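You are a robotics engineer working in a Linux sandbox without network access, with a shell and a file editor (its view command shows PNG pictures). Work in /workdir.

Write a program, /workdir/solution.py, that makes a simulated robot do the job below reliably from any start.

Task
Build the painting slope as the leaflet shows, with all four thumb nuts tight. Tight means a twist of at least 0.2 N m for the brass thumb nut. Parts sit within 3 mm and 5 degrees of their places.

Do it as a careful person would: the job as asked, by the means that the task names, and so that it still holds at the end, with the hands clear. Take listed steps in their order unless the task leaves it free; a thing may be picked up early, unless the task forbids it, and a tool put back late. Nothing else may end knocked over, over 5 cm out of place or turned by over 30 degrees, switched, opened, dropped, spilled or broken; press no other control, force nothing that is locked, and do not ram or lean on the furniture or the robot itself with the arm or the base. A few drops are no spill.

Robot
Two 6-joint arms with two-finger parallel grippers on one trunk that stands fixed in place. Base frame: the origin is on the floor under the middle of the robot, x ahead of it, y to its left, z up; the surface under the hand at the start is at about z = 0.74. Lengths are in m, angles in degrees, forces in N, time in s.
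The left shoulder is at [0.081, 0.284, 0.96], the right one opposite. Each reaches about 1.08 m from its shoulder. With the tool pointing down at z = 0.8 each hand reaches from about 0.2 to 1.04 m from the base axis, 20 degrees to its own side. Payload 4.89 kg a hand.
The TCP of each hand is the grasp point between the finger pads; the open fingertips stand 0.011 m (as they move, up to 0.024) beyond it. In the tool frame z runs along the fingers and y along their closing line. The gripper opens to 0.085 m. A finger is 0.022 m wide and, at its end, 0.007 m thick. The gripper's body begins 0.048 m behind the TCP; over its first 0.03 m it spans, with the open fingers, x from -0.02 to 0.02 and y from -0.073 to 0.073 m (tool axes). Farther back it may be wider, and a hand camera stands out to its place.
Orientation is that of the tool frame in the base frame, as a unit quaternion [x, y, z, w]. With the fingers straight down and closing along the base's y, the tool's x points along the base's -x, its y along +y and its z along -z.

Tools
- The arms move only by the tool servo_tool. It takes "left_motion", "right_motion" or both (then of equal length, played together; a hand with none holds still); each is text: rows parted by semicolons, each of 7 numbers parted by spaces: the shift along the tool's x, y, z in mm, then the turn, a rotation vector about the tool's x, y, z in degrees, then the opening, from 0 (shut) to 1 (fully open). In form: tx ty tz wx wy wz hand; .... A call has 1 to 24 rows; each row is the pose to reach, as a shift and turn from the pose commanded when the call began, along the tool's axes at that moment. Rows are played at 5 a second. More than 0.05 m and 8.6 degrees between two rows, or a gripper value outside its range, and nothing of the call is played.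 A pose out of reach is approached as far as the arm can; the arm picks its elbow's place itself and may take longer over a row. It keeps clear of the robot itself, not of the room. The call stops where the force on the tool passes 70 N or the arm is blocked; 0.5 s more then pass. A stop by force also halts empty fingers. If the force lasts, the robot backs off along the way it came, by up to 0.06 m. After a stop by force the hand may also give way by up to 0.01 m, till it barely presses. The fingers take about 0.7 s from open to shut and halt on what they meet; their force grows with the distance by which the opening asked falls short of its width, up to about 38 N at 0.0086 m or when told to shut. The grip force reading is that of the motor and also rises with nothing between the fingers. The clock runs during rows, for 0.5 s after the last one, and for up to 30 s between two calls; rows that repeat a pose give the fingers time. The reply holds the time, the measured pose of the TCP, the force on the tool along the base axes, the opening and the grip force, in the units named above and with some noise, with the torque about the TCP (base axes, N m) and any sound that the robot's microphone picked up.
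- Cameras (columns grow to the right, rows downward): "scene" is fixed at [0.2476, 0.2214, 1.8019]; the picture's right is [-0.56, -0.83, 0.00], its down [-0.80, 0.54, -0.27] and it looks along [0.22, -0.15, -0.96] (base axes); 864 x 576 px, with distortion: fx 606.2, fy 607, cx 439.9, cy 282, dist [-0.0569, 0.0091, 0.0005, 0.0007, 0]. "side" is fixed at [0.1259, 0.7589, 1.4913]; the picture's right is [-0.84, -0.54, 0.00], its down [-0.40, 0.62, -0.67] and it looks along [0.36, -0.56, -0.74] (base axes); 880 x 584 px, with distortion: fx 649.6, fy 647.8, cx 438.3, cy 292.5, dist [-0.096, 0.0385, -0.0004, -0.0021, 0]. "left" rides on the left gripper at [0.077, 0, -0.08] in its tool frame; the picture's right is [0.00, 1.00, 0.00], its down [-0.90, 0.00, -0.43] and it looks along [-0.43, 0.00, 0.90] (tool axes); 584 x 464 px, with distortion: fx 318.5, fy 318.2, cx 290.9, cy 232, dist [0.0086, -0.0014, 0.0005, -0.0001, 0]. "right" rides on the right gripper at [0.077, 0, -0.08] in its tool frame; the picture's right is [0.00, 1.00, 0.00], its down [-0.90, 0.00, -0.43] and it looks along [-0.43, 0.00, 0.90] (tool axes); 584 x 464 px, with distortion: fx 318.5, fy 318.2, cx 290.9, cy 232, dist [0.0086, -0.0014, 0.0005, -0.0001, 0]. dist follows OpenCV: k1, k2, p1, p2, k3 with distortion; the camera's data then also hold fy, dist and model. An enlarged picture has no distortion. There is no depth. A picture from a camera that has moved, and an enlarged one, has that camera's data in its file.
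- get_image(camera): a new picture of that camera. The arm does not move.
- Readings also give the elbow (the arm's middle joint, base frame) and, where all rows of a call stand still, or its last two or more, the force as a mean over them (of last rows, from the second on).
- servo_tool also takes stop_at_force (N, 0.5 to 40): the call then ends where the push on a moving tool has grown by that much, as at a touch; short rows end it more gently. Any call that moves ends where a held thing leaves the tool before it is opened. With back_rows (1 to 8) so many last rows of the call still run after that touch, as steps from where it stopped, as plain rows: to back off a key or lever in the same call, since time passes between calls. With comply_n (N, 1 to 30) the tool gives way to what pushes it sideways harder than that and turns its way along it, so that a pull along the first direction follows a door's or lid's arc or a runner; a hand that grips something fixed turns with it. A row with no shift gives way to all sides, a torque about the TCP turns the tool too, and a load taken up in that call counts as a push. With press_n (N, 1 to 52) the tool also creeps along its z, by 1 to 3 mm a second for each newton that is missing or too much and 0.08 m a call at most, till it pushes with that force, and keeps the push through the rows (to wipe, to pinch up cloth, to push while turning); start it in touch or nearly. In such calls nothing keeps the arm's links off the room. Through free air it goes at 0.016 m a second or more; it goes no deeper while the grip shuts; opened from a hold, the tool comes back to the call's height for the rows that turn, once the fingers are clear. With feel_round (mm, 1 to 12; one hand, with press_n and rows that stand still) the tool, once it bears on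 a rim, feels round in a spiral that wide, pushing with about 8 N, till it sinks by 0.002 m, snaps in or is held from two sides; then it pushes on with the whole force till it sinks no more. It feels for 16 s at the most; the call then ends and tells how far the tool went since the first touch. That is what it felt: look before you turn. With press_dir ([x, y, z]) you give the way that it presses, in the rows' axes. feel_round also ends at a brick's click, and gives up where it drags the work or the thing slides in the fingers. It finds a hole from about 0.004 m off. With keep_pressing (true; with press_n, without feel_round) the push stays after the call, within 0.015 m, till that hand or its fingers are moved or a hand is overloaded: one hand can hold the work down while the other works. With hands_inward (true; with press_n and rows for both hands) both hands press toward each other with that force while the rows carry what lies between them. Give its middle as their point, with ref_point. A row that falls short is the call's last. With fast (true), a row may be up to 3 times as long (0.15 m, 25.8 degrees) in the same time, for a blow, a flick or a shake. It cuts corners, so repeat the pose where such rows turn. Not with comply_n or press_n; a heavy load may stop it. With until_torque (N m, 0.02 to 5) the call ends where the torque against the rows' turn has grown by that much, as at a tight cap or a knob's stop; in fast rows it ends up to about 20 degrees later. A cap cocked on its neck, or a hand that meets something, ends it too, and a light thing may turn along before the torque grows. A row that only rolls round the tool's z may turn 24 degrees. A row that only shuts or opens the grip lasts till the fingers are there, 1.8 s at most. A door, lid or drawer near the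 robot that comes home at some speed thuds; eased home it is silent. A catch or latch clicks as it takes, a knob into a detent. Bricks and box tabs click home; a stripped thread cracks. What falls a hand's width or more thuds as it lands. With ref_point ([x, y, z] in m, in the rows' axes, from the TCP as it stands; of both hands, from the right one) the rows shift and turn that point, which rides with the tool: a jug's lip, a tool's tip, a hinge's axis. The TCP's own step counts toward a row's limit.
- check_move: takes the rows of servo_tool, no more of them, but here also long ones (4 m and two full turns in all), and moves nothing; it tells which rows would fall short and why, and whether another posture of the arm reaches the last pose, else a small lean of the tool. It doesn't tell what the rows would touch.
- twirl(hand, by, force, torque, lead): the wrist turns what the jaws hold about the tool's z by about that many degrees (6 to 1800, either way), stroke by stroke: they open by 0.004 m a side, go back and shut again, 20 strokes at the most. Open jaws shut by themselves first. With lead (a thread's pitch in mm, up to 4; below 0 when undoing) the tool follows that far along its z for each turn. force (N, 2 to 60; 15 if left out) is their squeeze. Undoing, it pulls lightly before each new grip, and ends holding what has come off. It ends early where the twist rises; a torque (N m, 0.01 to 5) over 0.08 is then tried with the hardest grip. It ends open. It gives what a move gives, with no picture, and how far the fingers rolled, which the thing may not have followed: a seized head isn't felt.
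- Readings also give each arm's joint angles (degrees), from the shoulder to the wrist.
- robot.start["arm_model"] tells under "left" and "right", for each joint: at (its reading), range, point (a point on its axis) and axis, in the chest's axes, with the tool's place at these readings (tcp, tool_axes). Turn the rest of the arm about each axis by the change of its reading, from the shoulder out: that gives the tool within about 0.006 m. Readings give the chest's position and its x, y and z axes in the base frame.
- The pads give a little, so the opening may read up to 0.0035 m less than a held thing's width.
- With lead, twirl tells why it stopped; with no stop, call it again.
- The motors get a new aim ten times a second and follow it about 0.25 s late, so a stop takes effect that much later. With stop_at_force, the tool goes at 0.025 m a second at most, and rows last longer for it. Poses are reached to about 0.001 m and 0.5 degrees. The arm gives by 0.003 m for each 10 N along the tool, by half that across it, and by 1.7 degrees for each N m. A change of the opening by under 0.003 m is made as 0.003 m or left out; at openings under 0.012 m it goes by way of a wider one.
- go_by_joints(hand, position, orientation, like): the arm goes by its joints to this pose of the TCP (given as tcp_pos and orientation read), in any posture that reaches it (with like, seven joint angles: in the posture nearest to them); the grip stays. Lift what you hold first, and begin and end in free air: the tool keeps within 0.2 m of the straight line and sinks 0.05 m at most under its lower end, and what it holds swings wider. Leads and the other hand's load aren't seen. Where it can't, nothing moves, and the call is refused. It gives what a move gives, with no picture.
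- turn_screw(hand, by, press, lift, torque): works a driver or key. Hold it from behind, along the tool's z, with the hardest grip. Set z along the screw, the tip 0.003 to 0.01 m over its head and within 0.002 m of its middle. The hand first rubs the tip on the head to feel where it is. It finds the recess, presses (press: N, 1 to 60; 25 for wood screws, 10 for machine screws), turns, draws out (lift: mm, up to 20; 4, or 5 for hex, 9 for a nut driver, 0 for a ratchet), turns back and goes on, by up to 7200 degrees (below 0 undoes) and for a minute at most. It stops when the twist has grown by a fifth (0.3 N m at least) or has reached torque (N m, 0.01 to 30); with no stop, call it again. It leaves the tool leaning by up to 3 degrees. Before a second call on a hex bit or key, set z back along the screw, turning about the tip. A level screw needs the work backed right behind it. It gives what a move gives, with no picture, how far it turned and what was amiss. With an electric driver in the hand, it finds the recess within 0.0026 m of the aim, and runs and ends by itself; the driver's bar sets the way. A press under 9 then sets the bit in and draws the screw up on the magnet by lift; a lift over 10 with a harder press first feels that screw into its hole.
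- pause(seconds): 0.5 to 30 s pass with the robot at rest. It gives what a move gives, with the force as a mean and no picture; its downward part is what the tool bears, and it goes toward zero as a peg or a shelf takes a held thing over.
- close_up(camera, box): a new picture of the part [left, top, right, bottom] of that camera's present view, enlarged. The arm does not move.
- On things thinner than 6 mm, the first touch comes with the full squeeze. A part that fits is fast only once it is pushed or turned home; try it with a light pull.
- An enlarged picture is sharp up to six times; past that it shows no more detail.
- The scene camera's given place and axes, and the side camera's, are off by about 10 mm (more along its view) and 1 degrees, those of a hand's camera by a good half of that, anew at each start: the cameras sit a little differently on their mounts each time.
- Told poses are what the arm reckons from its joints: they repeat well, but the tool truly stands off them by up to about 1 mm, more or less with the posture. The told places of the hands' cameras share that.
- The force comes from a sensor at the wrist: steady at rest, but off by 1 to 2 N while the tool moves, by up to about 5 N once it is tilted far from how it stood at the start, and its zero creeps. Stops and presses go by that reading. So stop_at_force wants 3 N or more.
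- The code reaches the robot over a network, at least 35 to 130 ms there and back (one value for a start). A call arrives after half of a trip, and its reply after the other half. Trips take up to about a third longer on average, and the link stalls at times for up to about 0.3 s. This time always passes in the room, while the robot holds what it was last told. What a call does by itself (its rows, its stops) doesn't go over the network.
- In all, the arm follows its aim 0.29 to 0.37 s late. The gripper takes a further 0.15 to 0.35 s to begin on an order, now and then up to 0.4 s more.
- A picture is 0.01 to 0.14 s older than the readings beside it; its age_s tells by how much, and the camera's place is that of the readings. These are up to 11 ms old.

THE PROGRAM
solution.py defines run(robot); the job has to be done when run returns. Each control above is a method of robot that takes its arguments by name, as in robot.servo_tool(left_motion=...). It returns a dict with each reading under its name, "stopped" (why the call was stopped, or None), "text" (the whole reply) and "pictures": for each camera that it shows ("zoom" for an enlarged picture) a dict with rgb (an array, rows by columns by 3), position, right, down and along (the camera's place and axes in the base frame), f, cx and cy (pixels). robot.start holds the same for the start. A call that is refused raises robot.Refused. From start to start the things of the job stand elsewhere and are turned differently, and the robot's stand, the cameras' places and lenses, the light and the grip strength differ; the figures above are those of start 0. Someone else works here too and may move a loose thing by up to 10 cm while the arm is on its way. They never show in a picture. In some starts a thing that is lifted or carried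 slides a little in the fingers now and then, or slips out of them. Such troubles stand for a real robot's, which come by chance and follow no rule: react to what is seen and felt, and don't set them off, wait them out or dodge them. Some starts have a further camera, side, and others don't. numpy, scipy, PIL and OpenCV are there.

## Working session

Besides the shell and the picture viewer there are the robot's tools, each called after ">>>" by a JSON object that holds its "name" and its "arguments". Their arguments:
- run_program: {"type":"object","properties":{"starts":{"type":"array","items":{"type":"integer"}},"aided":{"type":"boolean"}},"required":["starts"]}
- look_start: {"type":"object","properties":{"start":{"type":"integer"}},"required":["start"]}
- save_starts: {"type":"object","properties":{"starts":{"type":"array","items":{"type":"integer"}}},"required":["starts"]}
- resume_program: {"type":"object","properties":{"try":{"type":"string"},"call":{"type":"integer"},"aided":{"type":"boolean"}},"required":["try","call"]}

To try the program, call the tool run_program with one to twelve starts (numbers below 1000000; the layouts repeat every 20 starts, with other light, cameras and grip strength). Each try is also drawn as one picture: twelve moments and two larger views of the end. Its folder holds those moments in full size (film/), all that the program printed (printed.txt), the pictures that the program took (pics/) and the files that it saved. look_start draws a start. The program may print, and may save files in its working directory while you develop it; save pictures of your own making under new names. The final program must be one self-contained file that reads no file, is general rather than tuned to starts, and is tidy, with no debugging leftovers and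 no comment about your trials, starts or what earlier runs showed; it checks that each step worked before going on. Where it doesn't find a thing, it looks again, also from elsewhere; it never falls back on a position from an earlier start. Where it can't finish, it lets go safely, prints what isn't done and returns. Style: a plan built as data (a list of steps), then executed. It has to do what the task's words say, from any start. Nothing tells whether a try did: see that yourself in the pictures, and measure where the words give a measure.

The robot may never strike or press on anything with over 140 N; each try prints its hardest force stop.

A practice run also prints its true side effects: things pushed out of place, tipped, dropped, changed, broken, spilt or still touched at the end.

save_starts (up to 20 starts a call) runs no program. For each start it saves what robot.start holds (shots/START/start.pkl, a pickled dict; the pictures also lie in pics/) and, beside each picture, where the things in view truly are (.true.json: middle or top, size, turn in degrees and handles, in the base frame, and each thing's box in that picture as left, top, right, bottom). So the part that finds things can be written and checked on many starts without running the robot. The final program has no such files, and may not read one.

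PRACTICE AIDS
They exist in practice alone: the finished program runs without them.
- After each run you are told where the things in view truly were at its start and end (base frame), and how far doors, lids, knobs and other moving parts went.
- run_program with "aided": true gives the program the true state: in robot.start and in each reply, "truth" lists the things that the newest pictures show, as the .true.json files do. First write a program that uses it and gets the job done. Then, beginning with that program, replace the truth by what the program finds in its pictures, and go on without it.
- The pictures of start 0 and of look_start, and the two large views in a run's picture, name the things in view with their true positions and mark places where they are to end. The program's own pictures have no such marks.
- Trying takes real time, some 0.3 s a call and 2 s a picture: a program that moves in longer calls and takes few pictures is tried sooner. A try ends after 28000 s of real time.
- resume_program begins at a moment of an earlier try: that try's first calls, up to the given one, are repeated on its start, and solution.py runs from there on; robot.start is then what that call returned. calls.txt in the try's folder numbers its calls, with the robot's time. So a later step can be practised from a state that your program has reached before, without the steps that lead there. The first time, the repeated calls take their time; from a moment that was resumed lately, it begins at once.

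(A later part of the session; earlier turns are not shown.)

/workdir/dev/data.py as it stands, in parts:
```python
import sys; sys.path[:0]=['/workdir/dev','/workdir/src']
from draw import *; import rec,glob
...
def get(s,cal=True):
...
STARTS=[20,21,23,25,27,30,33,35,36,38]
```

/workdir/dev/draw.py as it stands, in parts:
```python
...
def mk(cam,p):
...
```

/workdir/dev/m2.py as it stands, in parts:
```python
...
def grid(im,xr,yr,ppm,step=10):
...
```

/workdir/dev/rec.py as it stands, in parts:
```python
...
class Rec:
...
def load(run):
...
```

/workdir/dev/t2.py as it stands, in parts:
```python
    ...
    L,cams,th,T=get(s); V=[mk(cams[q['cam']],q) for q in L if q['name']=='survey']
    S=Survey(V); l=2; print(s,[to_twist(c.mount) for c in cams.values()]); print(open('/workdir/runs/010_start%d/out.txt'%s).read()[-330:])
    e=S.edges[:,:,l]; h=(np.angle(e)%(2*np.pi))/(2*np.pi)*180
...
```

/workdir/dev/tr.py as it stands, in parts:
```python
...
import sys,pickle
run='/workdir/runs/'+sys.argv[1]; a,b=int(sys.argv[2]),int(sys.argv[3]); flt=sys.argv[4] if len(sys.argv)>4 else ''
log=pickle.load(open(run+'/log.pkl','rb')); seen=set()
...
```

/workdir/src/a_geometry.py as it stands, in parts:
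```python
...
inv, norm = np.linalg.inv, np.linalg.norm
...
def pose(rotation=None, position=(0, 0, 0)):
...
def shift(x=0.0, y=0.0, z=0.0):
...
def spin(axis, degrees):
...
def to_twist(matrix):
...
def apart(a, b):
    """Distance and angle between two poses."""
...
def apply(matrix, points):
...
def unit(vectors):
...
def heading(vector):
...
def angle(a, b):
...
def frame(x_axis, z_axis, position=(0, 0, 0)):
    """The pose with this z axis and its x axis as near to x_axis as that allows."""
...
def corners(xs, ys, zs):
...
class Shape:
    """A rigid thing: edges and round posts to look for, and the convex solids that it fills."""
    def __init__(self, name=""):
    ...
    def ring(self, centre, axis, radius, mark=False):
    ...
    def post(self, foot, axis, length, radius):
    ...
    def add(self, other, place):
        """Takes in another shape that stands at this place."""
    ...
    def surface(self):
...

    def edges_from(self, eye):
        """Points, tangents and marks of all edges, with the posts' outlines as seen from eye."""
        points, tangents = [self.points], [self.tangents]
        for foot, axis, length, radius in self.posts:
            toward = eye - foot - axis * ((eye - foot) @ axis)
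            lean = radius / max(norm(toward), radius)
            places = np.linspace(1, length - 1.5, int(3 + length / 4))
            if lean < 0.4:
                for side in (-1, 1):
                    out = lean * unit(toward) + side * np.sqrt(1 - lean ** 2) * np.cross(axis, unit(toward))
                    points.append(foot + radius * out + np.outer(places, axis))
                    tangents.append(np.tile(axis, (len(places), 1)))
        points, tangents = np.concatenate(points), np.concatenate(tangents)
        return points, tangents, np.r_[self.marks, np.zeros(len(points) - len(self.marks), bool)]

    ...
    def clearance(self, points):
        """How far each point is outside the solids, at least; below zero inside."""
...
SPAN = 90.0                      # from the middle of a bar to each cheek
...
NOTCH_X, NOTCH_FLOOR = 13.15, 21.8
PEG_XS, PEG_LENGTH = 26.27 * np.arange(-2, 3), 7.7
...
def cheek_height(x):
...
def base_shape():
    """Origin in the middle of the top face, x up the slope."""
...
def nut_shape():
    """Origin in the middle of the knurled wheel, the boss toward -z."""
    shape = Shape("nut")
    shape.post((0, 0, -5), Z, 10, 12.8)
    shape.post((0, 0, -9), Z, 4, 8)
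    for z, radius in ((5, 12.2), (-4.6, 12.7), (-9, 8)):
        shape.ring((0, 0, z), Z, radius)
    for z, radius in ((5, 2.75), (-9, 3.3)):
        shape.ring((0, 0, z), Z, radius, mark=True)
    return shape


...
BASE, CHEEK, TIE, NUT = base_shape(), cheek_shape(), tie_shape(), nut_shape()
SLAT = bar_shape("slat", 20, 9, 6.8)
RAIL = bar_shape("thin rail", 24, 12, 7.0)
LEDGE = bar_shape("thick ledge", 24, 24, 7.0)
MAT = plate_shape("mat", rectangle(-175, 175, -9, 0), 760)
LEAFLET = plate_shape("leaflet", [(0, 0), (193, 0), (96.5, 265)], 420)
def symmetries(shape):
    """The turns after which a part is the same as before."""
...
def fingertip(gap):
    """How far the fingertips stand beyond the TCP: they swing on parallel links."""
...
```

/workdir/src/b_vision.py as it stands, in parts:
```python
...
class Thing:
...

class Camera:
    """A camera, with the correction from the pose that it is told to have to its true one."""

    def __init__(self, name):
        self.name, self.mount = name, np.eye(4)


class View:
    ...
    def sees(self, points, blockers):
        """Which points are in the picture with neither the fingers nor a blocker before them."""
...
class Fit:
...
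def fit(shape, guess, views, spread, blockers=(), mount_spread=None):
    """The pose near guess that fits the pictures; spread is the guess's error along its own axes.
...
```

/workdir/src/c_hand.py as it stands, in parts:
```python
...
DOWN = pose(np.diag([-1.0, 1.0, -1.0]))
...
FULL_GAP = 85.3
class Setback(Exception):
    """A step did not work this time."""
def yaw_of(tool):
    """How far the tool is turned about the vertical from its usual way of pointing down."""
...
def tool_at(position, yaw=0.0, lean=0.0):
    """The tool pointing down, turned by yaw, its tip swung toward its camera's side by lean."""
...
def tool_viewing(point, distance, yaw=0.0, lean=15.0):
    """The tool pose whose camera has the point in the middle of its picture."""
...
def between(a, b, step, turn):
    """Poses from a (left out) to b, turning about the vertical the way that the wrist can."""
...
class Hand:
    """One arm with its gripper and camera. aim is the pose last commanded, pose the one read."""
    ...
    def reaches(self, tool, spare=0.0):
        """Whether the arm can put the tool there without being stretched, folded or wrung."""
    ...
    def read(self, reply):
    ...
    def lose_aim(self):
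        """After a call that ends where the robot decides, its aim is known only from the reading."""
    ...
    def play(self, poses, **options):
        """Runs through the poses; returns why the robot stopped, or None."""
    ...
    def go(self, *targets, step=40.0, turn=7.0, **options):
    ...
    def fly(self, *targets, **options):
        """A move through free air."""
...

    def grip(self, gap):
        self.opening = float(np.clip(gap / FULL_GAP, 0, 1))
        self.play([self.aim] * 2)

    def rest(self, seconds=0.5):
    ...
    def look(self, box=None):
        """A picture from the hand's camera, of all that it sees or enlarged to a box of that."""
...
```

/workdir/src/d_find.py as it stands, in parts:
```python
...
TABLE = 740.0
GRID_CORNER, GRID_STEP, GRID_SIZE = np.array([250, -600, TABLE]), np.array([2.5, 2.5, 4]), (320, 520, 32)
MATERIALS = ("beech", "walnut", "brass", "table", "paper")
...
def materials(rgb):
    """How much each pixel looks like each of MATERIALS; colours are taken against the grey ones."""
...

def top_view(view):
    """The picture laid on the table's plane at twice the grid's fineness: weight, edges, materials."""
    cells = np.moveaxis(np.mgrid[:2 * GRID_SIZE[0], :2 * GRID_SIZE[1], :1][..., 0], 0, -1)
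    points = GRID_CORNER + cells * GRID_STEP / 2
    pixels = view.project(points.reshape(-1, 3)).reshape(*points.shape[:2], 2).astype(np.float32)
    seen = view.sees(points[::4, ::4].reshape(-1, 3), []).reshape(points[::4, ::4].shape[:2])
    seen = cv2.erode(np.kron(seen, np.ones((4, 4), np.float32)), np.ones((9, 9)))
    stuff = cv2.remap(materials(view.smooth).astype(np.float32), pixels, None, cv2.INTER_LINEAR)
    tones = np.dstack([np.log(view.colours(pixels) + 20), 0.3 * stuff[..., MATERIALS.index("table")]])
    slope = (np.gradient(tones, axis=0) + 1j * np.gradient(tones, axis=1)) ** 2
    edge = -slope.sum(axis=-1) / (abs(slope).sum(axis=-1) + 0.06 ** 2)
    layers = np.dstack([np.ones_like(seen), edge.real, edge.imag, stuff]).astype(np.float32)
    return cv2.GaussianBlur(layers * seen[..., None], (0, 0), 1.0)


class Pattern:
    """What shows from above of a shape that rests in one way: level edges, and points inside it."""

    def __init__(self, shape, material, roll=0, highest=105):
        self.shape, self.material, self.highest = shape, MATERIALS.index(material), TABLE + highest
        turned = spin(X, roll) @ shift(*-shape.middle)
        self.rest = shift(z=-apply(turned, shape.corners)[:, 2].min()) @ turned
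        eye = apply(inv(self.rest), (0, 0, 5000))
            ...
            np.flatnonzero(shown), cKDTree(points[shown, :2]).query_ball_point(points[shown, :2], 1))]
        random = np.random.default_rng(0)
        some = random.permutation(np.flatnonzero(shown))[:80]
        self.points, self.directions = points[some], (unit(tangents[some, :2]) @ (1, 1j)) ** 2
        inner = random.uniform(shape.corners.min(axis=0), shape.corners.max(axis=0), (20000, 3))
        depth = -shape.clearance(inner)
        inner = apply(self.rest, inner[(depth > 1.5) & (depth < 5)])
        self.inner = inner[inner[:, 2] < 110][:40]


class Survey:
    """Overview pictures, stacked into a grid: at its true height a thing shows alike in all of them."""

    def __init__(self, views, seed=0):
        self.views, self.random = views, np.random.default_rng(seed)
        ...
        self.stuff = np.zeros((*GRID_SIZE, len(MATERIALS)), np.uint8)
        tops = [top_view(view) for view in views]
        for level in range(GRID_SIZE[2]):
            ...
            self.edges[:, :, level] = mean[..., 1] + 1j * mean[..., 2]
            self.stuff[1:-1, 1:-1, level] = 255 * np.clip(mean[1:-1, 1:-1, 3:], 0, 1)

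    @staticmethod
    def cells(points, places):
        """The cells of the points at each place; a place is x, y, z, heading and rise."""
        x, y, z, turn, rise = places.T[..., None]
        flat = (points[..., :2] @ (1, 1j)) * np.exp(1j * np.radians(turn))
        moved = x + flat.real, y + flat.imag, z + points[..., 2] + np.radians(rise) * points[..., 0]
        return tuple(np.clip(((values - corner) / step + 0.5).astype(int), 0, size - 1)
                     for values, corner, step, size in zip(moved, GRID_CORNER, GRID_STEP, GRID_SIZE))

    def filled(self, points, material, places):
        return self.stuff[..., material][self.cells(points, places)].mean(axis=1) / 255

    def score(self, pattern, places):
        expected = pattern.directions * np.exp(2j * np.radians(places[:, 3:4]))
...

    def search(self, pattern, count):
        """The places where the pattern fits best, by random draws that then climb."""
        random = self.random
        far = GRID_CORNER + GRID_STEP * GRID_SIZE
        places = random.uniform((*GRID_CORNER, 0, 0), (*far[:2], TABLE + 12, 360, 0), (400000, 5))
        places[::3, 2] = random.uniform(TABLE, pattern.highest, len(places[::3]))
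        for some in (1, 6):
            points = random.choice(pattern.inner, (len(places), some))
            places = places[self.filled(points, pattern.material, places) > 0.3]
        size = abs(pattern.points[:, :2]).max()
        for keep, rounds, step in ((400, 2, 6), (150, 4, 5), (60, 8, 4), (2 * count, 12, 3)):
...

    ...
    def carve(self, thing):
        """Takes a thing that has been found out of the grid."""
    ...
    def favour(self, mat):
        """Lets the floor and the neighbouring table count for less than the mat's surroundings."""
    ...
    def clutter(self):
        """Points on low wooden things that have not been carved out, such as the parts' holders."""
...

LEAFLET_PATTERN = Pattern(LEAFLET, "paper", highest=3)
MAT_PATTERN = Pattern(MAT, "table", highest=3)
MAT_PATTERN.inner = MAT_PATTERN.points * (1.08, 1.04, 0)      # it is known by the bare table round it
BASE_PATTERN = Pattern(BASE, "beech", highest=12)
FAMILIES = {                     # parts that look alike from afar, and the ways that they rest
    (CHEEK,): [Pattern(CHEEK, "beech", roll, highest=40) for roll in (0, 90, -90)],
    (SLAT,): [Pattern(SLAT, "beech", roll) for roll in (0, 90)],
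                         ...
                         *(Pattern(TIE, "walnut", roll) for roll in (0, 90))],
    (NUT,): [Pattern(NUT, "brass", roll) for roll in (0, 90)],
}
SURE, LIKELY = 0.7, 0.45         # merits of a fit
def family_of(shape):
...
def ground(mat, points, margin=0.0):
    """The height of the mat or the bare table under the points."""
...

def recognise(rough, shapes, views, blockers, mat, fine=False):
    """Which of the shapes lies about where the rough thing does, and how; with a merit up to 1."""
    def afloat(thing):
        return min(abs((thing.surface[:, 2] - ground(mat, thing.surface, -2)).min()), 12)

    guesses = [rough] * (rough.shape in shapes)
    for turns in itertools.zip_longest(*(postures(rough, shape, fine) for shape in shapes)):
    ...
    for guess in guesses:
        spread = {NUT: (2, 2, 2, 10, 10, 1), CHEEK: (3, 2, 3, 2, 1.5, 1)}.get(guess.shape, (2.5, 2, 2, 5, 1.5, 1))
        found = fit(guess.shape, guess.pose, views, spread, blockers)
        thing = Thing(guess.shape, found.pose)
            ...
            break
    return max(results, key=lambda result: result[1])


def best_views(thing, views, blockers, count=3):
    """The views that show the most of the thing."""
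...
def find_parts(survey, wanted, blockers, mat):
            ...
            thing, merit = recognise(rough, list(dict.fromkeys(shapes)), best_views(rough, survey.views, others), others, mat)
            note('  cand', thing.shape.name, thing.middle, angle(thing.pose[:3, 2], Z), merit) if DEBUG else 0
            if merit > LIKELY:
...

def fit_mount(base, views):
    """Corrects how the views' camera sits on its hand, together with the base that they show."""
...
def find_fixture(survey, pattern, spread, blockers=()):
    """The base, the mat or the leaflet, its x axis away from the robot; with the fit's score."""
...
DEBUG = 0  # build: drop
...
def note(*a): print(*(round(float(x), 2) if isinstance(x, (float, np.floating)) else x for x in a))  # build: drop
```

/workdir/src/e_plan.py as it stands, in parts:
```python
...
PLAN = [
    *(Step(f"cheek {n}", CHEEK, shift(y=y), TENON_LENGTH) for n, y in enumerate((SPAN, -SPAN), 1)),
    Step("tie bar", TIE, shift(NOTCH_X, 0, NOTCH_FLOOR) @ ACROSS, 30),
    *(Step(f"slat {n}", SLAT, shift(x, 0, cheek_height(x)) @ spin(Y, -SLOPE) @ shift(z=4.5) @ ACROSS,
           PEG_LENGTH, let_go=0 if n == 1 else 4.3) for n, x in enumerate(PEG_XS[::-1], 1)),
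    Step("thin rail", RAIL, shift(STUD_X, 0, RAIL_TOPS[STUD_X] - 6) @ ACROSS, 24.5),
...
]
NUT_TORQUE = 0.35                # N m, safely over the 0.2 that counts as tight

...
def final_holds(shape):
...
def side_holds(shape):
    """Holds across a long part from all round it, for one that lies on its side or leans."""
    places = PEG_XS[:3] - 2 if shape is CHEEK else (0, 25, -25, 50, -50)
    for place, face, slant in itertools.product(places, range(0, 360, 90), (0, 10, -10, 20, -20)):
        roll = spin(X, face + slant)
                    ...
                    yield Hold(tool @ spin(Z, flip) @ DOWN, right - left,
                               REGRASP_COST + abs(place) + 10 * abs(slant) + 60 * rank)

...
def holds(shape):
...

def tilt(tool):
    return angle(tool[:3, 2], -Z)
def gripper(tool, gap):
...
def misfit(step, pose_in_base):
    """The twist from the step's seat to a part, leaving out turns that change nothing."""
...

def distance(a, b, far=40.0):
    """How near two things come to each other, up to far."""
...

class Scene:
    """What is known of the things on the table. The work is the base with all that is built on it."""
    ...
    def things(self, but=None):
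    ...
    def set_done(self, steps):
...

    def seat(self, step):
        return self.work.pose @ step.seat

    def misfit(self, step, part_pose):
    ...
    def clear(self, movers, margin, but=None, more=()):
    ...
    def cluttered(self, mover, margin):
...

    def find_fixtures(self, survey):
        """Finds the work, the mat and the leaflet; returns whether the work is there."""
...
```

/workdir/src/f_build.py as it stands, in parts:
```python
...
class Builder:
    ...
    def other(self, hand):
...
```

```bash
cd /workdir; cat > dev/t_nut.py <<'EOF'
from data import *
from d_find import *
import itertools
SH={s.name:s for s in(BASE,LEAFLET,MAT,CHEEK,SLAT,TIE,RAIL,LEDGE,NUT)}
D=[]
for s in STARTS:
    L,cams,th,T=get(s); inv_,M=pickle.load(open('/tmp/inv%d.pkl'%s,'rb'))
    for k in M: cams[k].mount=M[k]
    for name in dict.fromkeys(q['name'] for q in L if q['name'].startswith('nut|')):
        V=[mk(cams[q['cam']],q) for q in L if q['name']==name]; n,x,y=name.split('|'); p=np.array([int(x),int(y)])
        o=min(th,key=lambda o:norm(o.pose[:2,3]-p))
        if o.tilt<2 and len(V)==2 and o.shape is NUT: D.append((o.pose,V))
print(len(D))
def shp(rt,zl,rl,rp,rh):
    shape = Shape("nut")
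    shape.post((0, 0, -5), Z, 10, rp)
    shape.post((0, 0, -9), Z, 4, 8)
    for z, radius in ((5, rt), (zl, rl), (-9, 8)): shape.ring((0, 0, z), Z, radius)
    for z, radius in ((5, rh), (-9, 3.3)): shape.ring((0, 0, z), Z, radius, mark=True)
    return shape
for a in [(12.2,-4.6,12.7,12.8,2.75),(12.6,-4.6,12.7,12.8,2.75),(12.8,-4.6,12.7,12.8,2.75),(12.6,-4,12.7,12.8,2.75),(12.6,-3.4,12.7,12.8,2.75),(12.6,-5,12.7,12.8,3.2),(12.6,-4,12.7,12.8,3.2),(12.2,-4,12.7,12.8,3.2),(12.4,-4,12.7,12.8,3.0),(12.4,-5,12.9,13,3.0)]:
    S=shp(*a); R=[]
    for P,V in D:
        f=fit(S,P,V,(1,1,1.5,4,4,1)); R.append([*(f.pose[:3,3]-P[:3,3]),angle(f.pose[:3,2],Z),f.score,f.marks])
    print(a,np.mean(R,0),np.std(R,0))
EOF
ls /tmp/inv20.pkl && cd dev && python t_nut.py
```

```text
/tmp/inv20.pkl
34
(12.2, -4.6, 12.7, 12.8, 2.75) [ 0.47 -0.13  0.35  1.37  0.86  0.94] [0.85 0.46 0.42 0.48 0.03 0.05]
(12.6, -4.6, 12.7, 12.8, 2.75) [ 0.67 -0.13 -0.35  3.21  0.84  0.89] [0.77 0.48 0.53 0.77 0.02 0.08]
(12.8, -4.6, 12.7, 12.8, 2.75) [ 0.69 -0.14 -0.56  4.56  0.82  0.86] [0.73 0.47 0.6  0.74 0.02 0.09]
(12.6, -4, 12.7, 12.8, 2.75) [ 0.57 -0.14 -0.35  3.54  0.85  0.88] [0.78 0.48 0.52 0.76 0.02 0.08]
(12.6, -3.4, 12.7, 12.8, 2.75) [ 0.52 -0.14 -0.42  3.7   0.84  0.87] [0.78 0.47 0.53 0.82 0.02 0.08]
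(12.6, -5, 12.7, 12.8, 3.2) [ 0.66 -0.11 -0.3   3.34  0.83  0.91] [0.8  0.47 0.45 0.84 0.04 0.09]
(12.6, -4, 12.7, 12.8, 3.2) [ 0.53 -0.12 -0.29  3.85  0.86  0.91] [0.84 0.48 0.44 0.91 0.03 0.09]
(12.2, -4, 12.7, 12.8, 3.2) [ 0.42 -0.14  0.26  1.83  0.86  0.91] [0.85 0.46 0.41 0.54 0.04 0.1 ]
(12.4, -4, 12.7, 12.8, 3.0) [ 0.46 -0.13  0.05  2.58  0.87  0.97] [0.85 0.46 0.42 0.73 0.03 0.04]
(12.4, -5, 12.9, 13, 3.0) [ 0.51 -0.1   0.17  2.08  0.82  0.98] [0.82 0.44 0.41 0.71 0.03 0.04]
```

```bash
cd /workdir; cp -r src /tmp/src_v1; python - <<'EOF'
import re
def sub(f,a,b):
    s=open(f).read(); assert s.count(a)==1,(f,a,s.count(a)); open(f,'w').write(s.replace(a,b))
A='src/a_geometry.py'
sub(A,"((5, 12.2), (-4.6, 12.7), (-9, 8))","((5, 12.3), (-4.2, 12.7), (-9, 8))")
sub(A,"((5, 2.75), (-9, 3.3))","((5, 3), (-9, 3.3))")
sub(A,'''    def edges_from(self, eye):''','''    @functools.cached_property
    def inner(self):
        """Points at random a little under the surface."""
        points = np.random.default_rng(0).uniform(self.corners.min(axis=0), self.corners.max(axis=0), (20000, 3))
        depths = -self.clearance(points)
        return points[(depths > 1.5) & (depths < 5)][:200]

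    def edges_from(self, eye):''')
D='src/d_find.py'
sub(D,'''def top_view(view):
    """The picture laid on the table's plane at twice the grid's fineness: weight, edges, materials."""
''','''def known_edges(view, things):
    """Where the top view shows edges of these things."""
    mask, eye = np.zeros(2 * np.array(GRID_SIZE[:2]), np.uint8), view.pose[:3, 3]
    for thing in things:
        points, tangents, _ = thing.shape.edges_from(apply(inv(thing.pose), eye))
        seen = view.sees(apply(thing.pose, points), things)
        rays = apply(thing.pose, points[seen, None] + tangents[seen, None] * [[-3], [3]]) - eye
        ends = (eye + rays * (TABLE - eye[2]) / rays[..., 2:] - GRID_CORNER) * 2 / GRID_STEP
        cv2.polylines(mask, ends[..., 1::-1].round().astype(np.int32), False, 1, 3)
    return mask


def top_view(view, known):
    """The picture laid on the table's plane at twice the grid's fineness: weight, new edges, materials."""
''')
sub(D,"(abs(slope).sum(axis=-1) + 0.06 ** 2)\n","(abs(slope).sum(axis=-1) + 0.06 ** 2) * (1 - known_edges(view, known))\n")
sub(D,'''    def __init__(self, shape, material, roll=0, highest=105):
        self.shape, self.material, self.highest = shape, MATERIALS.index(material), TABLE + highest
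''','''    def __init__(self, shape, material, roll=0, highest=105, steepest=40):
        self.shape, self.material = shape, MATERIALS.index(material)
        self.highest, self.steepest = TABLE + highest, steepest
''')
sub(D,'''        random = np.random.default_rng(0)
        some = random.permutation(np.flatnonzero(shown))[:80]
''','''        some = np.random.default_rng(0).permutation(np.flatnonzero(shown))[:80]
''')
sub(D,'''        inner = random.uniform(shape.corners.min(axis=0), shape.corners.max(axis=0), (20000, 3))
        depth = -shape.clearance(inner)
        inner = apply(self.rest, inner[(depth > 1.5) & (depth < 5)])
''','''        inner = apply(self.rest, shape.inner)
''')
sub(D,"def __init__(self, views, seed=0):","def __init__(self, views, known=(), seed=0):")
sub(D,"tops = [top_view(view) for view in views]","tops = [top_view(view, known) for view in views]")
sub(D,'''            self.stuff[1:-1, 1:-1, level] = 255 * np.clip(mean[1:-1, 1:-1, 3:], 0, 1)

    @staticmethod
    def cells(points, places):
        """The cells of the points at each place; a place is x, y, z, heading and rise."""
        x, y, z, turn, rise = places.T[..., None]
        flat = (points[..., :2] @ (1, 1j)) * np.exp(1j * np.radians(turn))
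        moved = x + flat.real, y + flat.imag, z + points[..., 2] + np.radians(rise) * points[..., 0]
        return tuple(np.clip(((values - corner) / step + 0.5).astype(int), 0, size - 1)
                     for values, corner, step, size in zip(moved, GRID_CORNER, GRID_STEP, GRID_SIZE))
''','''            self.stuff[1:-1, 1:-1, level] = 255 * np.clip(mean[1:-1, 1:-1, 3:], 0, 1)

    @staticmethod
    def moved(points, places):
        """The x, y and z of the points at each place; a place is x, y, z, heading and rise."""
        x, y, z, turn, rise = places.T[..., None].astype(np.float32)
        along, across, up = np.moveaxis(points, -1, 0).astype(np.float32)
        raised = (along + 1j * up) * np.exp(1j * np.radians(rise))
        flat = (raised.real + 1j * across) * np.exp(1j * np.radians(turn))
        return x + flat.real, y + flat.imag, z + raised.imag

    def cells(self, points, places):
        return tuple(np.clip(((values - corner) / step + 0.5).astype(np.int16), 0, size - 1) for values, corner, step, size
                     in zip(self.moved(points, places), GRID_CORNER.tolist(), GRID_STEP.tolist(), GRID_SIZE))
''')
sub(D,'''    def search(self, pattern, count):
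        """The places where the pattern fits best, by random draws that then climb."""
        random = self.random
        far = GRID_CORNER + GRID_STEP * GRID_SIZE
        places = random.uniform((*GRID_CORNER, 0, 0), (*far[:2], TABLE + 12, 360, 0), (400000, 5))
        places[::3, 2] = random.uniform(TABLE, pattern.highest, len(places[::3]))
        for some in (1, 6):
            points = random.choice(pattern.inner, (len(places), some))
            places = places[self.filled(points, pattern.material, places) > 0.3]
''','''    def draws(self, pattern, count=150000):
        """Random places at which an edge of the pattern lies on an edge in the grid."""
        random = self.random
        strengths = np.maximum(abs(self.edges) - 0.15, 1e-6) ** 2 * (self.stuff[..., pattern.material] / 255 + 0.01)
        cells = np.unravel_index(random.choice(strengths.size, count, p=(strengths / strengths.sum()).ravel()), GRID_SIZE)
        which = random.integers(len(pattern.points), size=count)
        places = np.zeros((count, 5))
        places[:, 3] = np.angle(self.edges[cells] / pattern.directions[which], True) / 2 + random.choice((0, 180), count)
        places[::2, 4] = random.uniform(-pattern.steepest, pattern.steepest, count // 2)
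        places[:, :3] = GRID_CORNER + np.transpose(cells) * GRID_STEP - np.hstack(self.moved(pattern.points[which, None], places))
        lowest = places[:, 2] - abs(np.sin(np.radians(places[:, 4]))) * abs(pattern.points[:, 0]).max()
        places = places[(lowest > TABLE - 6) & (places[:, 2] < pattern.highest + 3)]
        return places[self.filled(random.choice(pattern.inner, (len(places), 6)), pattern.material, places) > 0.3]

    def search(self, pattern, count):
        """The places where the pattern fits best, by random draws that then climb."""
        random, places = self.random, self.draws(pattern)
''')
sub(D,'LEAFLET_PATTERN = Pattern(LEAFLET, "paper", highest=3)','LEAFLET_PATTERN = Pattern(LEAFLET, "paper", highest=3, steepest=0)')
sub(D,'MAT_PATTERN = Pattern(MAT, "table", highest=3)','MAT_PATTERN = Pattern(MAT, "table", highest=3, steepest=0)')
sub(D,'BASE_PATTERN = Pattern(BASE, "beech", highest=12)','BASE_PATTERN = Pattern(BASE, "beech", highest=12, steepest=0)')
sub(D,'roll, highest=40)','roll, highest=70)')
sub(D,'[Pattern(NUT, "brass", roll) for','[Pattern(NUT, "brass", roll, steepest=0) for')
sub(D,'''def recognise(rough, shapes, views, blockers, mat, fine=False):
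    """Which of the shapes lies about where the rough thing does, and how; with a merit up to 1."""
    def afloat(thing):
        return min(abs((thing.surface[:, 2] - ground(mat, thing.surface, -2)).min()), 12)

''','''def appraise(guess, views, blockers, mat):
    """The thing as the pictures show it, with a merit up to 1: less if it floats or lies inside another."""
    spread = {NUT: (2, 2, 2, 10, 10, 1), CHEEK: (3, 2, 3, 2, 1.5, 1)}.get(guess.shape, (2.5, 2, 2, 5, 1.5, 1))
    found = fit(guess.shape, guess.pose, views, spread, blockers)
    thing = Thing(guess.shape, found.pose)
    afloat = min(abs((thing.surface[:, 2] - ground(mat, thing.surface, -2)).min()), 12,
                 *(max(distance(thing, other), 0) for other in blockers))
    inside = sum((other.clearance(apply(thing.pose, thing.shape.inner)) < 0).mean() for other in blockers)
    merit = found.score * (0.8 + 0.2 * found.marks) - 0.015 * max(afloat - 2, 0) - 3 * max(inside - 0.04, 0)
    if DEBUG: note('   ', guess.shape.name, angle(found.pose[:3, 2], Z), found.score, found.marks, found.count, afloat, inside, merit)  # build: drop
    return thing, merit


def recognise(rough, shapes, views, blockers, mat, fine=False):
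    """Which of the shapes lies about where the rough thing does, and how; with its merit."""
''')
s=open(D).read()
a=s.index("        spread = {NUT: (2, 2, 2, 10, 10, 1), CHEEK: (3, 2, 3, 2, 1.5, 1)}.get(guess.shape, (2.5, 2, 2, 5, 1.5, 1))\n        found")
b=s.index("            break\n    return max(results")
s=s[:a]+'''        results.append(appraise(guess, views, blockers, mat))
        if guess.shape is not NUT and results[-1][1] > 0.85:
'''+s[b:]
s=s.replace("            note('  cand', thing.shape.name, thing.middle, angle(thing.pose[:3, 2], Z), merit) if DEBUG else 0","            if DEBUG: note('  cand', thing.shape.name, rough.middle, thing.middle, angle(thing.pose[:3, 2], Z), merit)  # build: drop")
open(D,'w').write(s)
# distance moves next to Thing
E='src/e_plan.py'; s=open(E).read()
a=s.index("def distance(a, b"); b=s.index("class Scene:")
dist=s[a:b]; s=s[:a]+s[b:]; open(E,'w').write(s)
sub('src/b_vision.py',"class Camera:",dist+"class Camera:")
EOF
cat dev/t_find.py
```

```text
from data import *
from d_find import *
import time,d_find,os
d_find.DEBUG=len(sys.argv)==2
for s in map(int,sys.argv[1:]):
    L,cams,th,T=get(s,False); V=[mk(cams[q['cam']],q) for q in L if q['name']=='survey']; tb=[t for t in th if t.shape is BASE][0]
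    print('start',s,[(t['centre'],t['yaw']) for t in T if t['name']=='leaflet'][:1])
    base,sc=find_fixture(Survey(V),BASE_PATTERN,(3,3,5,1,1,1))
    for side in cams:
        f=fit_mount(base,[mk(cams[side],q) for q in L if q['name'] in('cal','survey') and q['cam']==side]); note(' cal',f.score,apply(f.pose,BASE.middle)-tb.middle)
    base.pose=f.pose
    t0=time.time(); S=Survey(V,int(os.environ.get("SEED",0)))
    leaf,sl=find_fixture(S,LEAFLET_PATTERN,(10,15,1,0.1,0.1,2),[base])
    mat,sm=find_fixture(S,MAT_PATTERN,(2,2,2,0.1,0.1,0.3),[base])
    note(' base',sc,'leaflet',sl,leaf.middle,heading(leaf.pose[:3,0]),'mat',sm,mat.pose[:3,3],heading(mat.pose[:3,0]),time.time()-t0)
    S.favour(mat); S.carve(base); S.carve(leaf)
    P=find_parts(S,[CHEEK]*2+[SLAT]*5+[TIE,RAIL,LEDGE]+[NUT]*4,[base,leaf],mat); line=''
    for t in P:
        o=min(th,key=lambda o:norm(o.middle-t.middle)); d=norm((o.middle-t.middle)); tl=angle(t.pose[:3,2],Z)
        if t.shape in(SLAT,RAIL,LEDGE): tl=min(tl,180-tl)
        bad=o.shape is not t.shape or d>3 or abs(tl-o.tilt)>6 or (t.shape is CHEEK and t.pose[:3,0]@o.pose[:3,0]<0)
        if bad or o.tilt>4: line+=' %s%s/%s(%.0f,%.0f/%.0f)'%('!'*int(bad),t.shape.name[:4],o.shape.name[:4],d,tl,o.tilt)
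    print(' ',len(P),'%.1fs'%(time.time()-t0),line)
    pickle.dump(([(t.shape.name,t.pose) for t in [base,leaf,mat]+P],{k:c.mount for k,c in cams.items()}),open('/tmp/inv%d.pkl'%s,'wb'))
```

```bash
cd /workdir; python - <<'EOF'
def sub(f,a,b):
    s=open(f).read(); assert s.count(a)==1,(f,a,s.count(a)); open(f,'w').write(s.replace(a,b))
E='src/e_plan.py'
sub(E,"NUT_TORQUE = 0.35                # N m, safely over the 0.2 that counts as tight","NUT_TORQUE, TIGHT_ENOUGH = 0.3, 0.23     # N m: what is asked for and what will do, both over 0.2")
sub(E,'''    places = PEG_XS[:3] - 2 if shape is CHEEK else (0, 25, -25, 50, -50)
''','''    places = PEG_XS[:4] - 2 if shape is CHEEK else (0, 25, -25, 50, -50, 72, -72, 106, -106)
    best_place = 0 if shape in (SLAT, RAIL) else 50       # the others need room for a second hand
''')
sub(E,"REGRASP_COST + abs(place) + 10 * abs(slant) + 60 * rank)","REGRASP_COST + 2 * abs(abs(place) - best_place) + 15 * abs(slant) + 60 * rank)")
sub(E,'''def tilt(tool):''','''def squared(shape, held, gap):
    """The pose in the tool frame to which the flat fingers have turned a part; None if the gap fits none."""
    def section(part):
        points = apply(part, shape.surface)
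        return points[abs(points[:, 0]) < 11 + 10 * (shape is NUT)]

    normals = [unit(np.cross(held[:3, 2], np.cross(Y, held[:3, 2]))) if shape is NUT else held[:3, 1], held[:3, 2]]
    if len(section(held)):
        pivot = section(held).mean(axis=0)
        for normal in sorted(normals, key=lambda normal: -abs(normal[1])):
            turn = pose(Rotation.align_vectors([Y], [normal * np.copysign(1, normal[1])])[0].as_matrix())
            part = shift(*pivot) @ turn @ shift(*-pivot) @ held
            sides = section(part)[:, 1]
            if -4.5 < gap - np.ptp(sides) < 2.5:
                return shift(y=-(sides.min() + sides.max()) / 2) @ part


def tilt(tool):''')
s=open(E).read()
a=s.index("    def find_fixtures(self, survey):")
s=s[:a]+'''    def at_seat(self, step, thing):
        """Whether the thing is the step's part and has begun to go in."""
        off = self.misfit(step, thing.pose) if thing.shape is step.shape else np.full(6, 99)
        return norm(off[:2]) < 3 and off[2] < step.entry + 2 and norm(off[3:]) < 10

    def is_home(self, step, thing):
        off = self.misfit(step, thing.pose)
        highest = off[2] + (-2 if step.shape is NUT else SPAN * np.radians(abs(off[4])))
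        return norm(off[:2]) < 2 and highest < 1.8 and norm(off[3:]) < (7 if step.shape is NUT else 4)

    def fit_seated(self, step, views):
        """Fits the step's part at its seat and at heights where it may be stuck."""
        others = [thing for thing in self.things() if not self.at_seat(step, thing)]
        best = Fit(self.seat(step))
        for rise in np.arange(0, step.entry + 3, 4):
            found = fit(step.shape, self.seat(step) @ shift(z=rise), views, (0.7, 0.7, 2, 1.5, 1.5, 0.5), others)
            best = found if found.score > best.score + 0.05 else best
            if best.score > 0.8:
                break
        return best

    def find_fixtures(self, survey):
        """Finds the work, the mat and the leaflet; returns whether the work is there."""
        self.leaflet = find_fixture(survey, LEAFLET_PATTERN, (10, 15, 1, 0.1, 0.1, 2))[0] or self.leaflet
        self.mat = find_fixture(survey, MAT_PATTERN, (2, 2, 2, 0.1, 0.1, 0.3))[0] or self.mat
        base, score = find_fixture(survey, BASE_PATTERN, (3, 3, 4, 1, 1, 1))
        if not self.done:
            self.work = Thing(base_shape(), base.pose) if score > 0.3 else None
            return bool(self.work and self.mat)
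        guesses = [self.work.pose] + ([base.pose, base.pose @ spin(Z, 180)] if base else [])
        found = max((fit(self.work.shape, guess, survey.views, (3, 3, 2, 0.5, 0.5, 1)) for guess in guesses),
                    key=lambda result: result.score)
        note("work found", found.score, to_twist(inv(self.work.pose) @ found.pose))  # build: drop
        if found.score > 0.4:
            self.work.pose = found.pose
        return found.score > 0.4

    def check_work(self, views):
        """Looks whether each part that was set in is still home, and whether the next one is at its seat."""
        done, self.loose = list(self.done), [thing for thing in self.loose if not self.seat_of(thing)]
        for step in done + self.to_do()[:1]:
            self.set_done([other for other in done if other is not step])
            expected = Thing(step.shape, self.seat(step))
            near = best_views(expected, views, [self.work], 4)
            found = fit(step.shape, expected.pose, near, (0.5, 0.5, 0.5, 0.5, 0.3, 0.3), [self.work])
            note("  stays", step.name, found.score, found.count)  # build: drop
            if step in done and (found.score > 0.55 or found.count < 60):
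                continue
            found = self.fit_seated(step, near)
            done = [other for other in done if other is not step]
            if found.score > 0.65:
                self.loose.append(Thing(step.shape, found.pose))
        self.set_done(done)

    def find_parts(self, views, seed):
        """Finds the parts that are not built in: first where they were, then anywhere."""
        self.check_work(views)
        wanted = [step.shape for step in self.to_do()]
        for thing in list(self.loose):
            others = self.things(thing)
            found, merit = appraise(thing, best_views(thing, views, others), others, self.mat)
            if thing.shape in wanted and (self.seat_of(thing) or merit > SURE and not thing.doubted):
                wanted.remove(thing.shape)
                thing.pose = found.pose
            else:
                self.loose.remove(thing)
        survey = Survey(views, [self.mat, *self.things()], seed)
        survey.favour(self.mat)
        for thing in self.things():
            survey.carve(thing)
        self.loose += find_parts(survey, wanted, self.things(), self.mat)
        self.clutter = survey.clutter()
        for thing in self.loose: note("  loose", thing.shape.name, thing.middle, angle(thing.pose[:3, 2], Z), heading(thing.pose[:3, 0]))  # build: drop
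'''
s=s.replace('''    def seat(self, step):
        return self.work.pose @ step.seat
''','''    def to_do(self):
        return [step for step in PLAN if step not in self.done]

    def seat(self, step):
        return self.work.pose @ step.seat

    def seat_of(self, thing):
        return next((step for step in self.to_do() if self.at_seat(step, thing)), None)
''')
open(E,'w').write(s)
EOF
cat > src/f_build.py <<'EOF'
from e_plan import *  # build: drop


# ---------------------------------------------------------------- building

@dataclass
class Grasp:
    cost: float
    hand: Hand
    hold: Hold
    opening: float = 0.0


HIGH = 110                       # above the mat, a height at which nothing can be in the way
ROUND_VIEWS = (                  # of the work: the point looked at, distance, yaw and lean
    ((0, 0), 290, -80, -15), ((0, 0), 270, -80, 15), ((-40, -110), 300, 0, 10), ((0, 0), 270, 0, 15),
    ((-30, 0), 290, 0, -10), ((-40, 110), 300, 0, 10), ((0, 0), 270, 80, 15), ((0, 0), 290, 80, -15))


class Builder:
    def __init__(self, robot):
        self.robot = robot
        self.hands = [Hand(robot, side) for side in ("right", "left")]
        self.scene = Scene()
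        self.surveys = 0
        self.calibrated = False
        self.tried = []           # tool poses at which parts have been taken, so as to vary them

    # ------------------------------------------------------------ getting about

    def movers(self, hand, tool):
        load = [Thing(hand.load.shape, tool @ hand.load.pose)] if hand.load else []
        return [gripper(tool, hand.gap if hand.load else hand.opening * FULL_GAP), *load]

    def passable(self, hand, tool, more=()):
        movers = self.movers(hand, tool)
        return (hand.reaches(tool, -15) and self.scene.height(movers) > (45 if hand.load else HIGH)
                and self.scene.clear(movers, 15, more=more))

    def route(self, hand, target, more):
        """Up, across and down, no higher than it takes to clear everything."""
        for height in np.arange(min(hand.aim[2, 3], target[2, 3]), 1250, 15):
            start, end = (shift(z=max(height - tool[2, 3], 0)) @ tool for tool in (hand.aim, target))
            middle = (start[:3, 3] + end[:3, 3]) / 2
            for turning_place in (None, start[:3, 3], end[:3, 3], (500, *middle[1:]), (500, 0, middle[2])):
                route = [start, end]
                if turning_place is not None:
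                    route[1:1] = [pose(tool[:3, :3], turning_place) for tool in (start, end)]
                if all(self.passable(hand, tool, more) for a, b in zip(route, route[1:])
                       for tool in (a, *between(a, b, 25, 10))):
                    return route
        raise Setback(f"the {hand.side} arm has no free way")

    def travel(self, hand, target, more=()):
        """Goes to the target; with a load, or low over the table, the hand stops at a touch."""
        route = self.route(hand, target, more)
        if hand.load:
            hand.feel(*route, target)
        elif self.scene.height(self.movers(hand, target)) < HIGH or more:
            hand.fly(*route)
            hand.feel(target)
        else:
            hand.fly(*route, target)

    def park(self, hand):
        home = tool_at((350, 700 * hand.sign, 1050))
        if apart(hand.aim, home)[0] > 20:
            self.travel(hand, home)

    def use(self, hand):
        self.park(self.other(hand))

    def other(self, hand):
        return next(other for other in self.hands if other is not hand)

    # ------------------------------------------------------------ looking

    def look_over(self, hand):
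        """Pictures of the hand's half of the table, each time from somewhat other places."""
        self.use(hand)
        hand.opening = 1.0
        aside, views = (50, 10, 90)[self.surveys % 3], []
        for x, y in ((480, 330), (690, 330), (660, 60), (480, 60)):
            self.travel(hand, tool_at((x, y * hand.sign + aside, 1100), 0, 15))
            views.append(hand.look())
        return views

    def look_round(self, hand):
        """Pictures of the work from all sides."""
        self.use(hand)
        views = []
        for (x, y), away, yaw, lean in ROUND_VIEWS:
            tools = (tool_viewing(self.scene.work.pose[:3, 3] + (x - nearer, y + nearer * hand.sign / 2, 0),
                                  away + higher, yaw, lean) for nearer in (0, 40, 80) for higher in (0, 40))
            tool = next((tool for tool in tools if hand.reaches(tool) and self.passable(hand, tool)), None)
            if tool is not None:
                self.travel(hand, tool)
                views.append(hand.look())
        return views

    def survey(self):
        """Finds out anew where everything is; the first time also how the cameras sit on the hands."""
        self.surveys += 1
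        hands = self.hands[::1 if self.surveys % 2 else -1]
        overviews = {hand: self.look_over(hand) for hand in hands}
        views = sum(overviews.values(), [])
        if not self.scene.find_fixtures(Survey(views, seed=self.surveys)):
            raise Setback("the base is not in sight")
        round_views = self.look_round(hands[1])
        if not self.calibrated:
            self.calibrate(overviews[hands[1]] + round_views)
            round_views = self.look_round(hands[0])
            self.calibrate(overviews[hands[0]] + round_views)
            self.scene.find_fixtures(Survey(views, seed=self.surveys))
            self.calibrated = True
        work = self.scene.work
        work.pose = fit(work.shape, work.pose, round_views, (1.5, 1.5, 1.5, 0.5, 0.5, 0.5)).pose
        self.scene.find_parts(views + round_views, self.surveys)

    def calibrate(self, views):
        found = fit_mount(self.scene.work, views)
        note("calibrated", len(views), found.score, to_twist(views[0].camera.mount), to_twist(found.pose))  # build: drop
        if found.score < 0.8:
            raise Setback("the pictures of the base do not agree")
        self.scene.work.pose = found.pose

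    def look_closely(self, hand, thing):
        """Two pictures of a thing, from its left and its right."""
        self.use(hand)
        hand.opening = 1.0
        along = 0 if thing.shape is NUT else (heading(thing.pose[:3, 0]) + 90) % 180 - 90
        above = np.r_[thing.middle[:2], thing.surface[:, 2].max() + 15 - 40 * (thing.shape is CHEEK)]
        above[2] = max(above[2], TABLE + 30)
        turns = sorted((0, 180), key=lambda turn: abs((along + turn - yaw_of(hand.aim) + 180) % 360 - 180)
                       + 2 * abs((along + turn + 180) % 360 - 180))
        for turn, back, sides in itertools.product((*turns, 90, -90), (30, 80, -20), ((-70, 70), (-120, 10), (-10, 120))):
            tools = [tool_at(above, along + turn) @ shift(back, side, -130) for side in sides]
            if all(hand.reaches(tool) and self.passable(hand, tool) for tool in tools):
                views = []
                for tool in sorted(tools, key=lambda tool: apart(hand.aim, tool)[0]):
                    self.travel(hand, tool)
                    views.append(hand.look())
                return views
        raise Setback(f"the {hand.side} camera cannot get near the {thing.shape.name}")

    def inspect(self, hand, thing):
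        """Makes sure which part a loose thing is and how it lies; returns the pictures."""
        views = self.look_closely(hand, thing)
        shapes = [shape for shape in family_of(thing.shape) if any(step.shape is shape for step in self.scene.to_do())]
        found, merit = recognise(thing, shapes, views, self.scene.things(thing), self.scene.mat, fine=True)
        note("inspected", hand.side, found.shape.name, merit, found.middle, found.middle - thing.middle, angle(found.pose[:3, 2], Z))  # build: drop
        if merit < 0.55:
            thing.doubted += 1
            raise Setback(f"the {thing.shape.name} is not where it was seen")
        thing.shape, thing.pose = found.shape, found.pose
        return views

    # ------------------------------------------------------------ taking a part

    def effort(self, hand, tool):
        return abs(yaw_of(tool)) + 0.3 * norm(tool[:2, 3] - hand.shoulder[:2]) + 2 * tilt(tool)

    def best_seat(self, hand, step, held):
        """The effort and the turn with which the hand can set in a part that it holds so; else None."""
        options = []
        for turn in symmetries(step.shape):
            tool = self.scene.seat(step) @ turn @ inv(held)
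            swings = (-45, 0, 45) if step.shape is NUT else (0,)
            if tilt(tool) < 35 and all(hand.reaches(shift(z=rise) @ tool @ spin(Z, swing), 5)
                                       for rise in (0, 80) for swing in swings):
                options.append((self.effort(hand, tool @ spin(Z, swings[-1])), turn))
        return min(options, key=lambda option: option[0], default=None)

    def best_grasp(self, thing, step):
        """The easiest way to take the thing without touching anything else, or None."""
        grasps, endings = [], {}
        for hold in holds(thing.shape):
            tool = thing.pose @ hold.tool
            if tilt(tool) > 50 or thing.shape is NUT and abs(tool[2, 1]) > 0.35:
                continue
            for hand in self.hands:
                if hand.reaches(tool, 5) and hand.reaches(shift(z=60) @ tool, 5):
                    key = hand, hold.cost, hold.tool[0, 0] > 0 and thing.shape is CHEEK
                    if hold.final and thing.shape is step.shape and key not in endings:
                        endings[key] = self.best_seat(hand, step, inv(hold.tool))
                    ending = endings.get(key) if hold.final else None
                    repeats = sum(np.all(np.less(apart(tool, earlier), 8)) for earlier in self.tried)
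                    grasps.append(Grasp(hold.cost + self.effort(hand, tool) + 250 * repeats
                                        + (ending[0] if ending else 400), hand, hold))
        best = None
        for grasp in sorted(grasps, key=lambda grasp: grasp.cost):
            if best and best.cost < grasp.cost:
                break
            tool, width = thing.pose @ grasp.hold.tool, grasp.hold.width
            for spare, margin, penalty in ((12, 3, 0), (6, 1, 150)):
                movers = [gripper(tool, width)] + [gripper(tool @ shift(z=-back), width + spare) for back in (0, 15, 35)]
                if self.scene.height(movers) > margin / 4 and self.scene.clear(movers, margin, thing):
                    cost = grasp.cost + penalty + 300 * self.scene.cluttered(movers[1], margin)
                    if not best or cost < best.cost:
                        best = Grasp(cost, grasp.hand, grasp.hold, width + spare)
        return best

    def choose(self, step):
        """The loose thing to take next and a grasp, if there is one: first what is in the way or on top."""
        scene, options = self.scene, []
        for thing in scene.loose:
            in_the_way = scene.in_the_way(thing, step)
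            if (in_the_way or thing.shape in family_of(step.shape)) and not (thing.shape is NUT and scene.seat_of(thing)):
                grasp = self.best_grasp(thing, step)
                options.append(((not in_the_way, thing.shape is not step.shape, thing.doubted, not grasp,
                                 scene.buried(thing), not scene.aloft(thing), grasp and grasp.cost), thing, grasp))
        if not options:
            raise Setback(f"no {step.shape.name} is in sight")
        return min(options, key=lambda option: option[0])[1:]

    def push_free(self, thing, step):
        """Slides a part that is hemmed in along its length, till the fingers have room round it."""
        scene, first, others = self.scene, thing.pose, self.scene.things(thing)
        rooms = [min(distance(thing, other), 2) - 1 for other in others]
        for length, turn, flip, hand in itertools.product(
                (35, 70, 105), range(0, 360, 30 if thing.shape is NUT else 180), (0, 180), self.hands):
            yaw = heading(first[:3, 0]) + turn
            way, points = spin(Z, yaw)[:3, 0], thing.surface
            rear = points[points @ way < (points @ way).min() + 6]
            start = tool_at(np.r_[rear.mean(axis=0)[:2], rear[:, 2].max() - 5 + fingertip(0)] - 21 * way, yaw + flip)
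            end = shift(*(length + 7) * way) @ start
            if (abs(yaw_of(start)) <= 90 and hand.reaches(start, 5) and hand.reaches(end, 5)
                    and scene.clear([gripper(tool, 0) for tool in (start, *between(start, end, 15, 9))], 1, thing)
                    and all(distance(Thing(thing.shape, shift(*part * way) @ first), other) > room
                            for part in range(length, 0, -10) for other, room in zip(others, rooms))):
                thing.pose = shift(*length * way) @ first
                if self.best_grasp(thing, step):
                    self.use(hand)
                    hand.opening = 0.0
                    self.travel(hand, start)
                    hand.go(end, stop_at_force=5)
                    hand.fly(shift(*-4 * way) @ hand.aim, shift(*-4 * way + 60 * Z) @ hand.aim)
                    return
                thing.pose = first
        thing.doubted += 1
        raise Setback(f"the fingers have no room round the {thing.shape.name}")

    def take(self, grasp, thing, views, more=()):
        """Closes the fingers on the thing after a last look from just above it."""
        hand, hold = grasp.hand, grasp.hold
        hand.opening = grasp.opening / FULL_GAP
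        self.travel(hand, thing.pose @ hold.tool @ shift(z=-35 - 25 * bool(more)), more)
        view, blockers = hand.look(), [*self.scene.things(thing), *more]
        found = fit(thing.shape, thing.pose, [*views, view], (1, 1, 1, 1, 0.5, 0.5) if views else (2, 2, 2, 2, 1, 1), blockers)
        last = fit(thing.shape, found.pose, [view], (0.5, 0.5, 0.5, 0.5, 0.3, 0.3), blockers)
        note("again", found.score, last.score, to_twist(inv(thing.pose) @ found.pose))  # build: drop
        if last.score < 0.45:
            raise Setback(f"the {thing.shape.name} is no longer where it was seen")
        thing.pose, target = found.pose, found.pose @ hold.tool
        self.tried.append(target)
        hand.feel(target @ shift(z=-22))
        if hand.go(target, stop_at_force=5):
            if apart(hand.pose, target)[0] > 3:
                raise Setback(f"the fingers met something beside the {thing.shape.name}")
            hand.fly(hand.aim @ shift(z=-1.5))
        hand.grip(0)
        held = squared(thing.shape, inv(hand.pose) @ thing.pose, hand.gap)
        note("gap", hand.gap, hold.width, hand.force)  # build: drop
        if held is None:
            raise Setback(f"the fingers missed the {thing.shape.name}")
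        hand.load = Thing(thing.shape, held)

    def pick_up(self, grasp, thing, views):
        hand = grasp.hand
        self.take(grasp, thing, views)
        self.scene.loose.remove(thing)
        gripped, way = hand.aim, -hand.aim[:3, 2] if tilt(hand.aim) < 20 else Z
        if hand.go(shift(*25 * way) @ gripped, stop_at_force=4.5):
            if hand.gap > 4:
                hand.go(gripped, stop_at_force=8)
            self.release(hand)
            raise Setback(f"the {thing.shape.name} did not come up")
        self.measure_load(hand, hand.look())

    def measure_load(self, hand, view):
        """Finds how the part sits in the fingers now, for it may have slid."""
        load = hand.load
        if hand.gap < 4:
            raise Setback(f"the {load.shape.name} has slipped out")
        slides = [np.eye(4)] + [shift(z=20 + down) @ spin(axis, turn) @ shift(z=-20) for down in (0, 5)
                                for axis, turn in ((Y, 0), (Y, 8), (Y, -8), (X, 15), (X, -15), (Y, 20), (Y, -20))]
        best = Fit(hand.pose @ load.pose)
        for slide in slides:
            spread = (2, 2, 2, 3, 3, 0.5) if load.shape is NUT else (3, 1.5, 2, 1.5, 3, 1)
            found = fit(load.shape, hand.pose @ slide @ load.pose, [view], spread)
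            best = found if found.score > best.score + 0.03 else best
            if best.score > 0.75:
                break
        note("held", best.score, best.marks, to_twist(inv(hand.pose @ load.pose) @ best.pose), hand.gap)  # build: drop
        if best.score < 0.45:
            raise Setback(f"the {load.shape.name} sits oddly in the fingers")
        load.pose = inv(hand.pose) @ best.pose

    def release(self, hand, back=30):
        hand.grip(hand.gap + 8)
        hand.load = None
        hand.go(hand.aim @ shift(z=-back), stop_at_force=6)

    def fetch(self, step):
        """Returns a hand that holds the step's part so that it can be set in."""
        for _ in range(8):
            thing, grasp = self.choose(step)
            hand = grasp.hand if grasp else self.hands[int(thing.middle[1] > 0)]
            views = self.inspect(hand, thing)
            if thing.shape is not step.shape and not self.scene.in_the_way(thing, step):
                thing.doubted += 1
                continue
            grasp = self.best_grasp(thing, step)
            if not grasp:
                self.push_free(thing, step)
                continue
            note("grasp", grasp.hand.side, grasp.cost, grasp.hold.final, grasp.opening, to_twist(grasp.hold.tool @ DOWN), yaw_of(thing.pose @ grasp.hold.tool), tilt(thing.pose @ grasp.hold.tool))  # build: drop
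            self.pick_up(grasp, thing, views if grasp.hand is hand else self.inspect(grasp.hand, thing))
            hand = grasp.hand
            if thing.shape is step.shape and not any(self.scene.in_the_way(other, step) for other in self.scene.loose):
                if grasp.hold.final and self.best_seat(hand, step, hand.load.pose):
                    return hand
                if thing.shape in (CHEEK, TIE, LEDGE) and self.hand_over(hand, step):
                    return self.other(hand)
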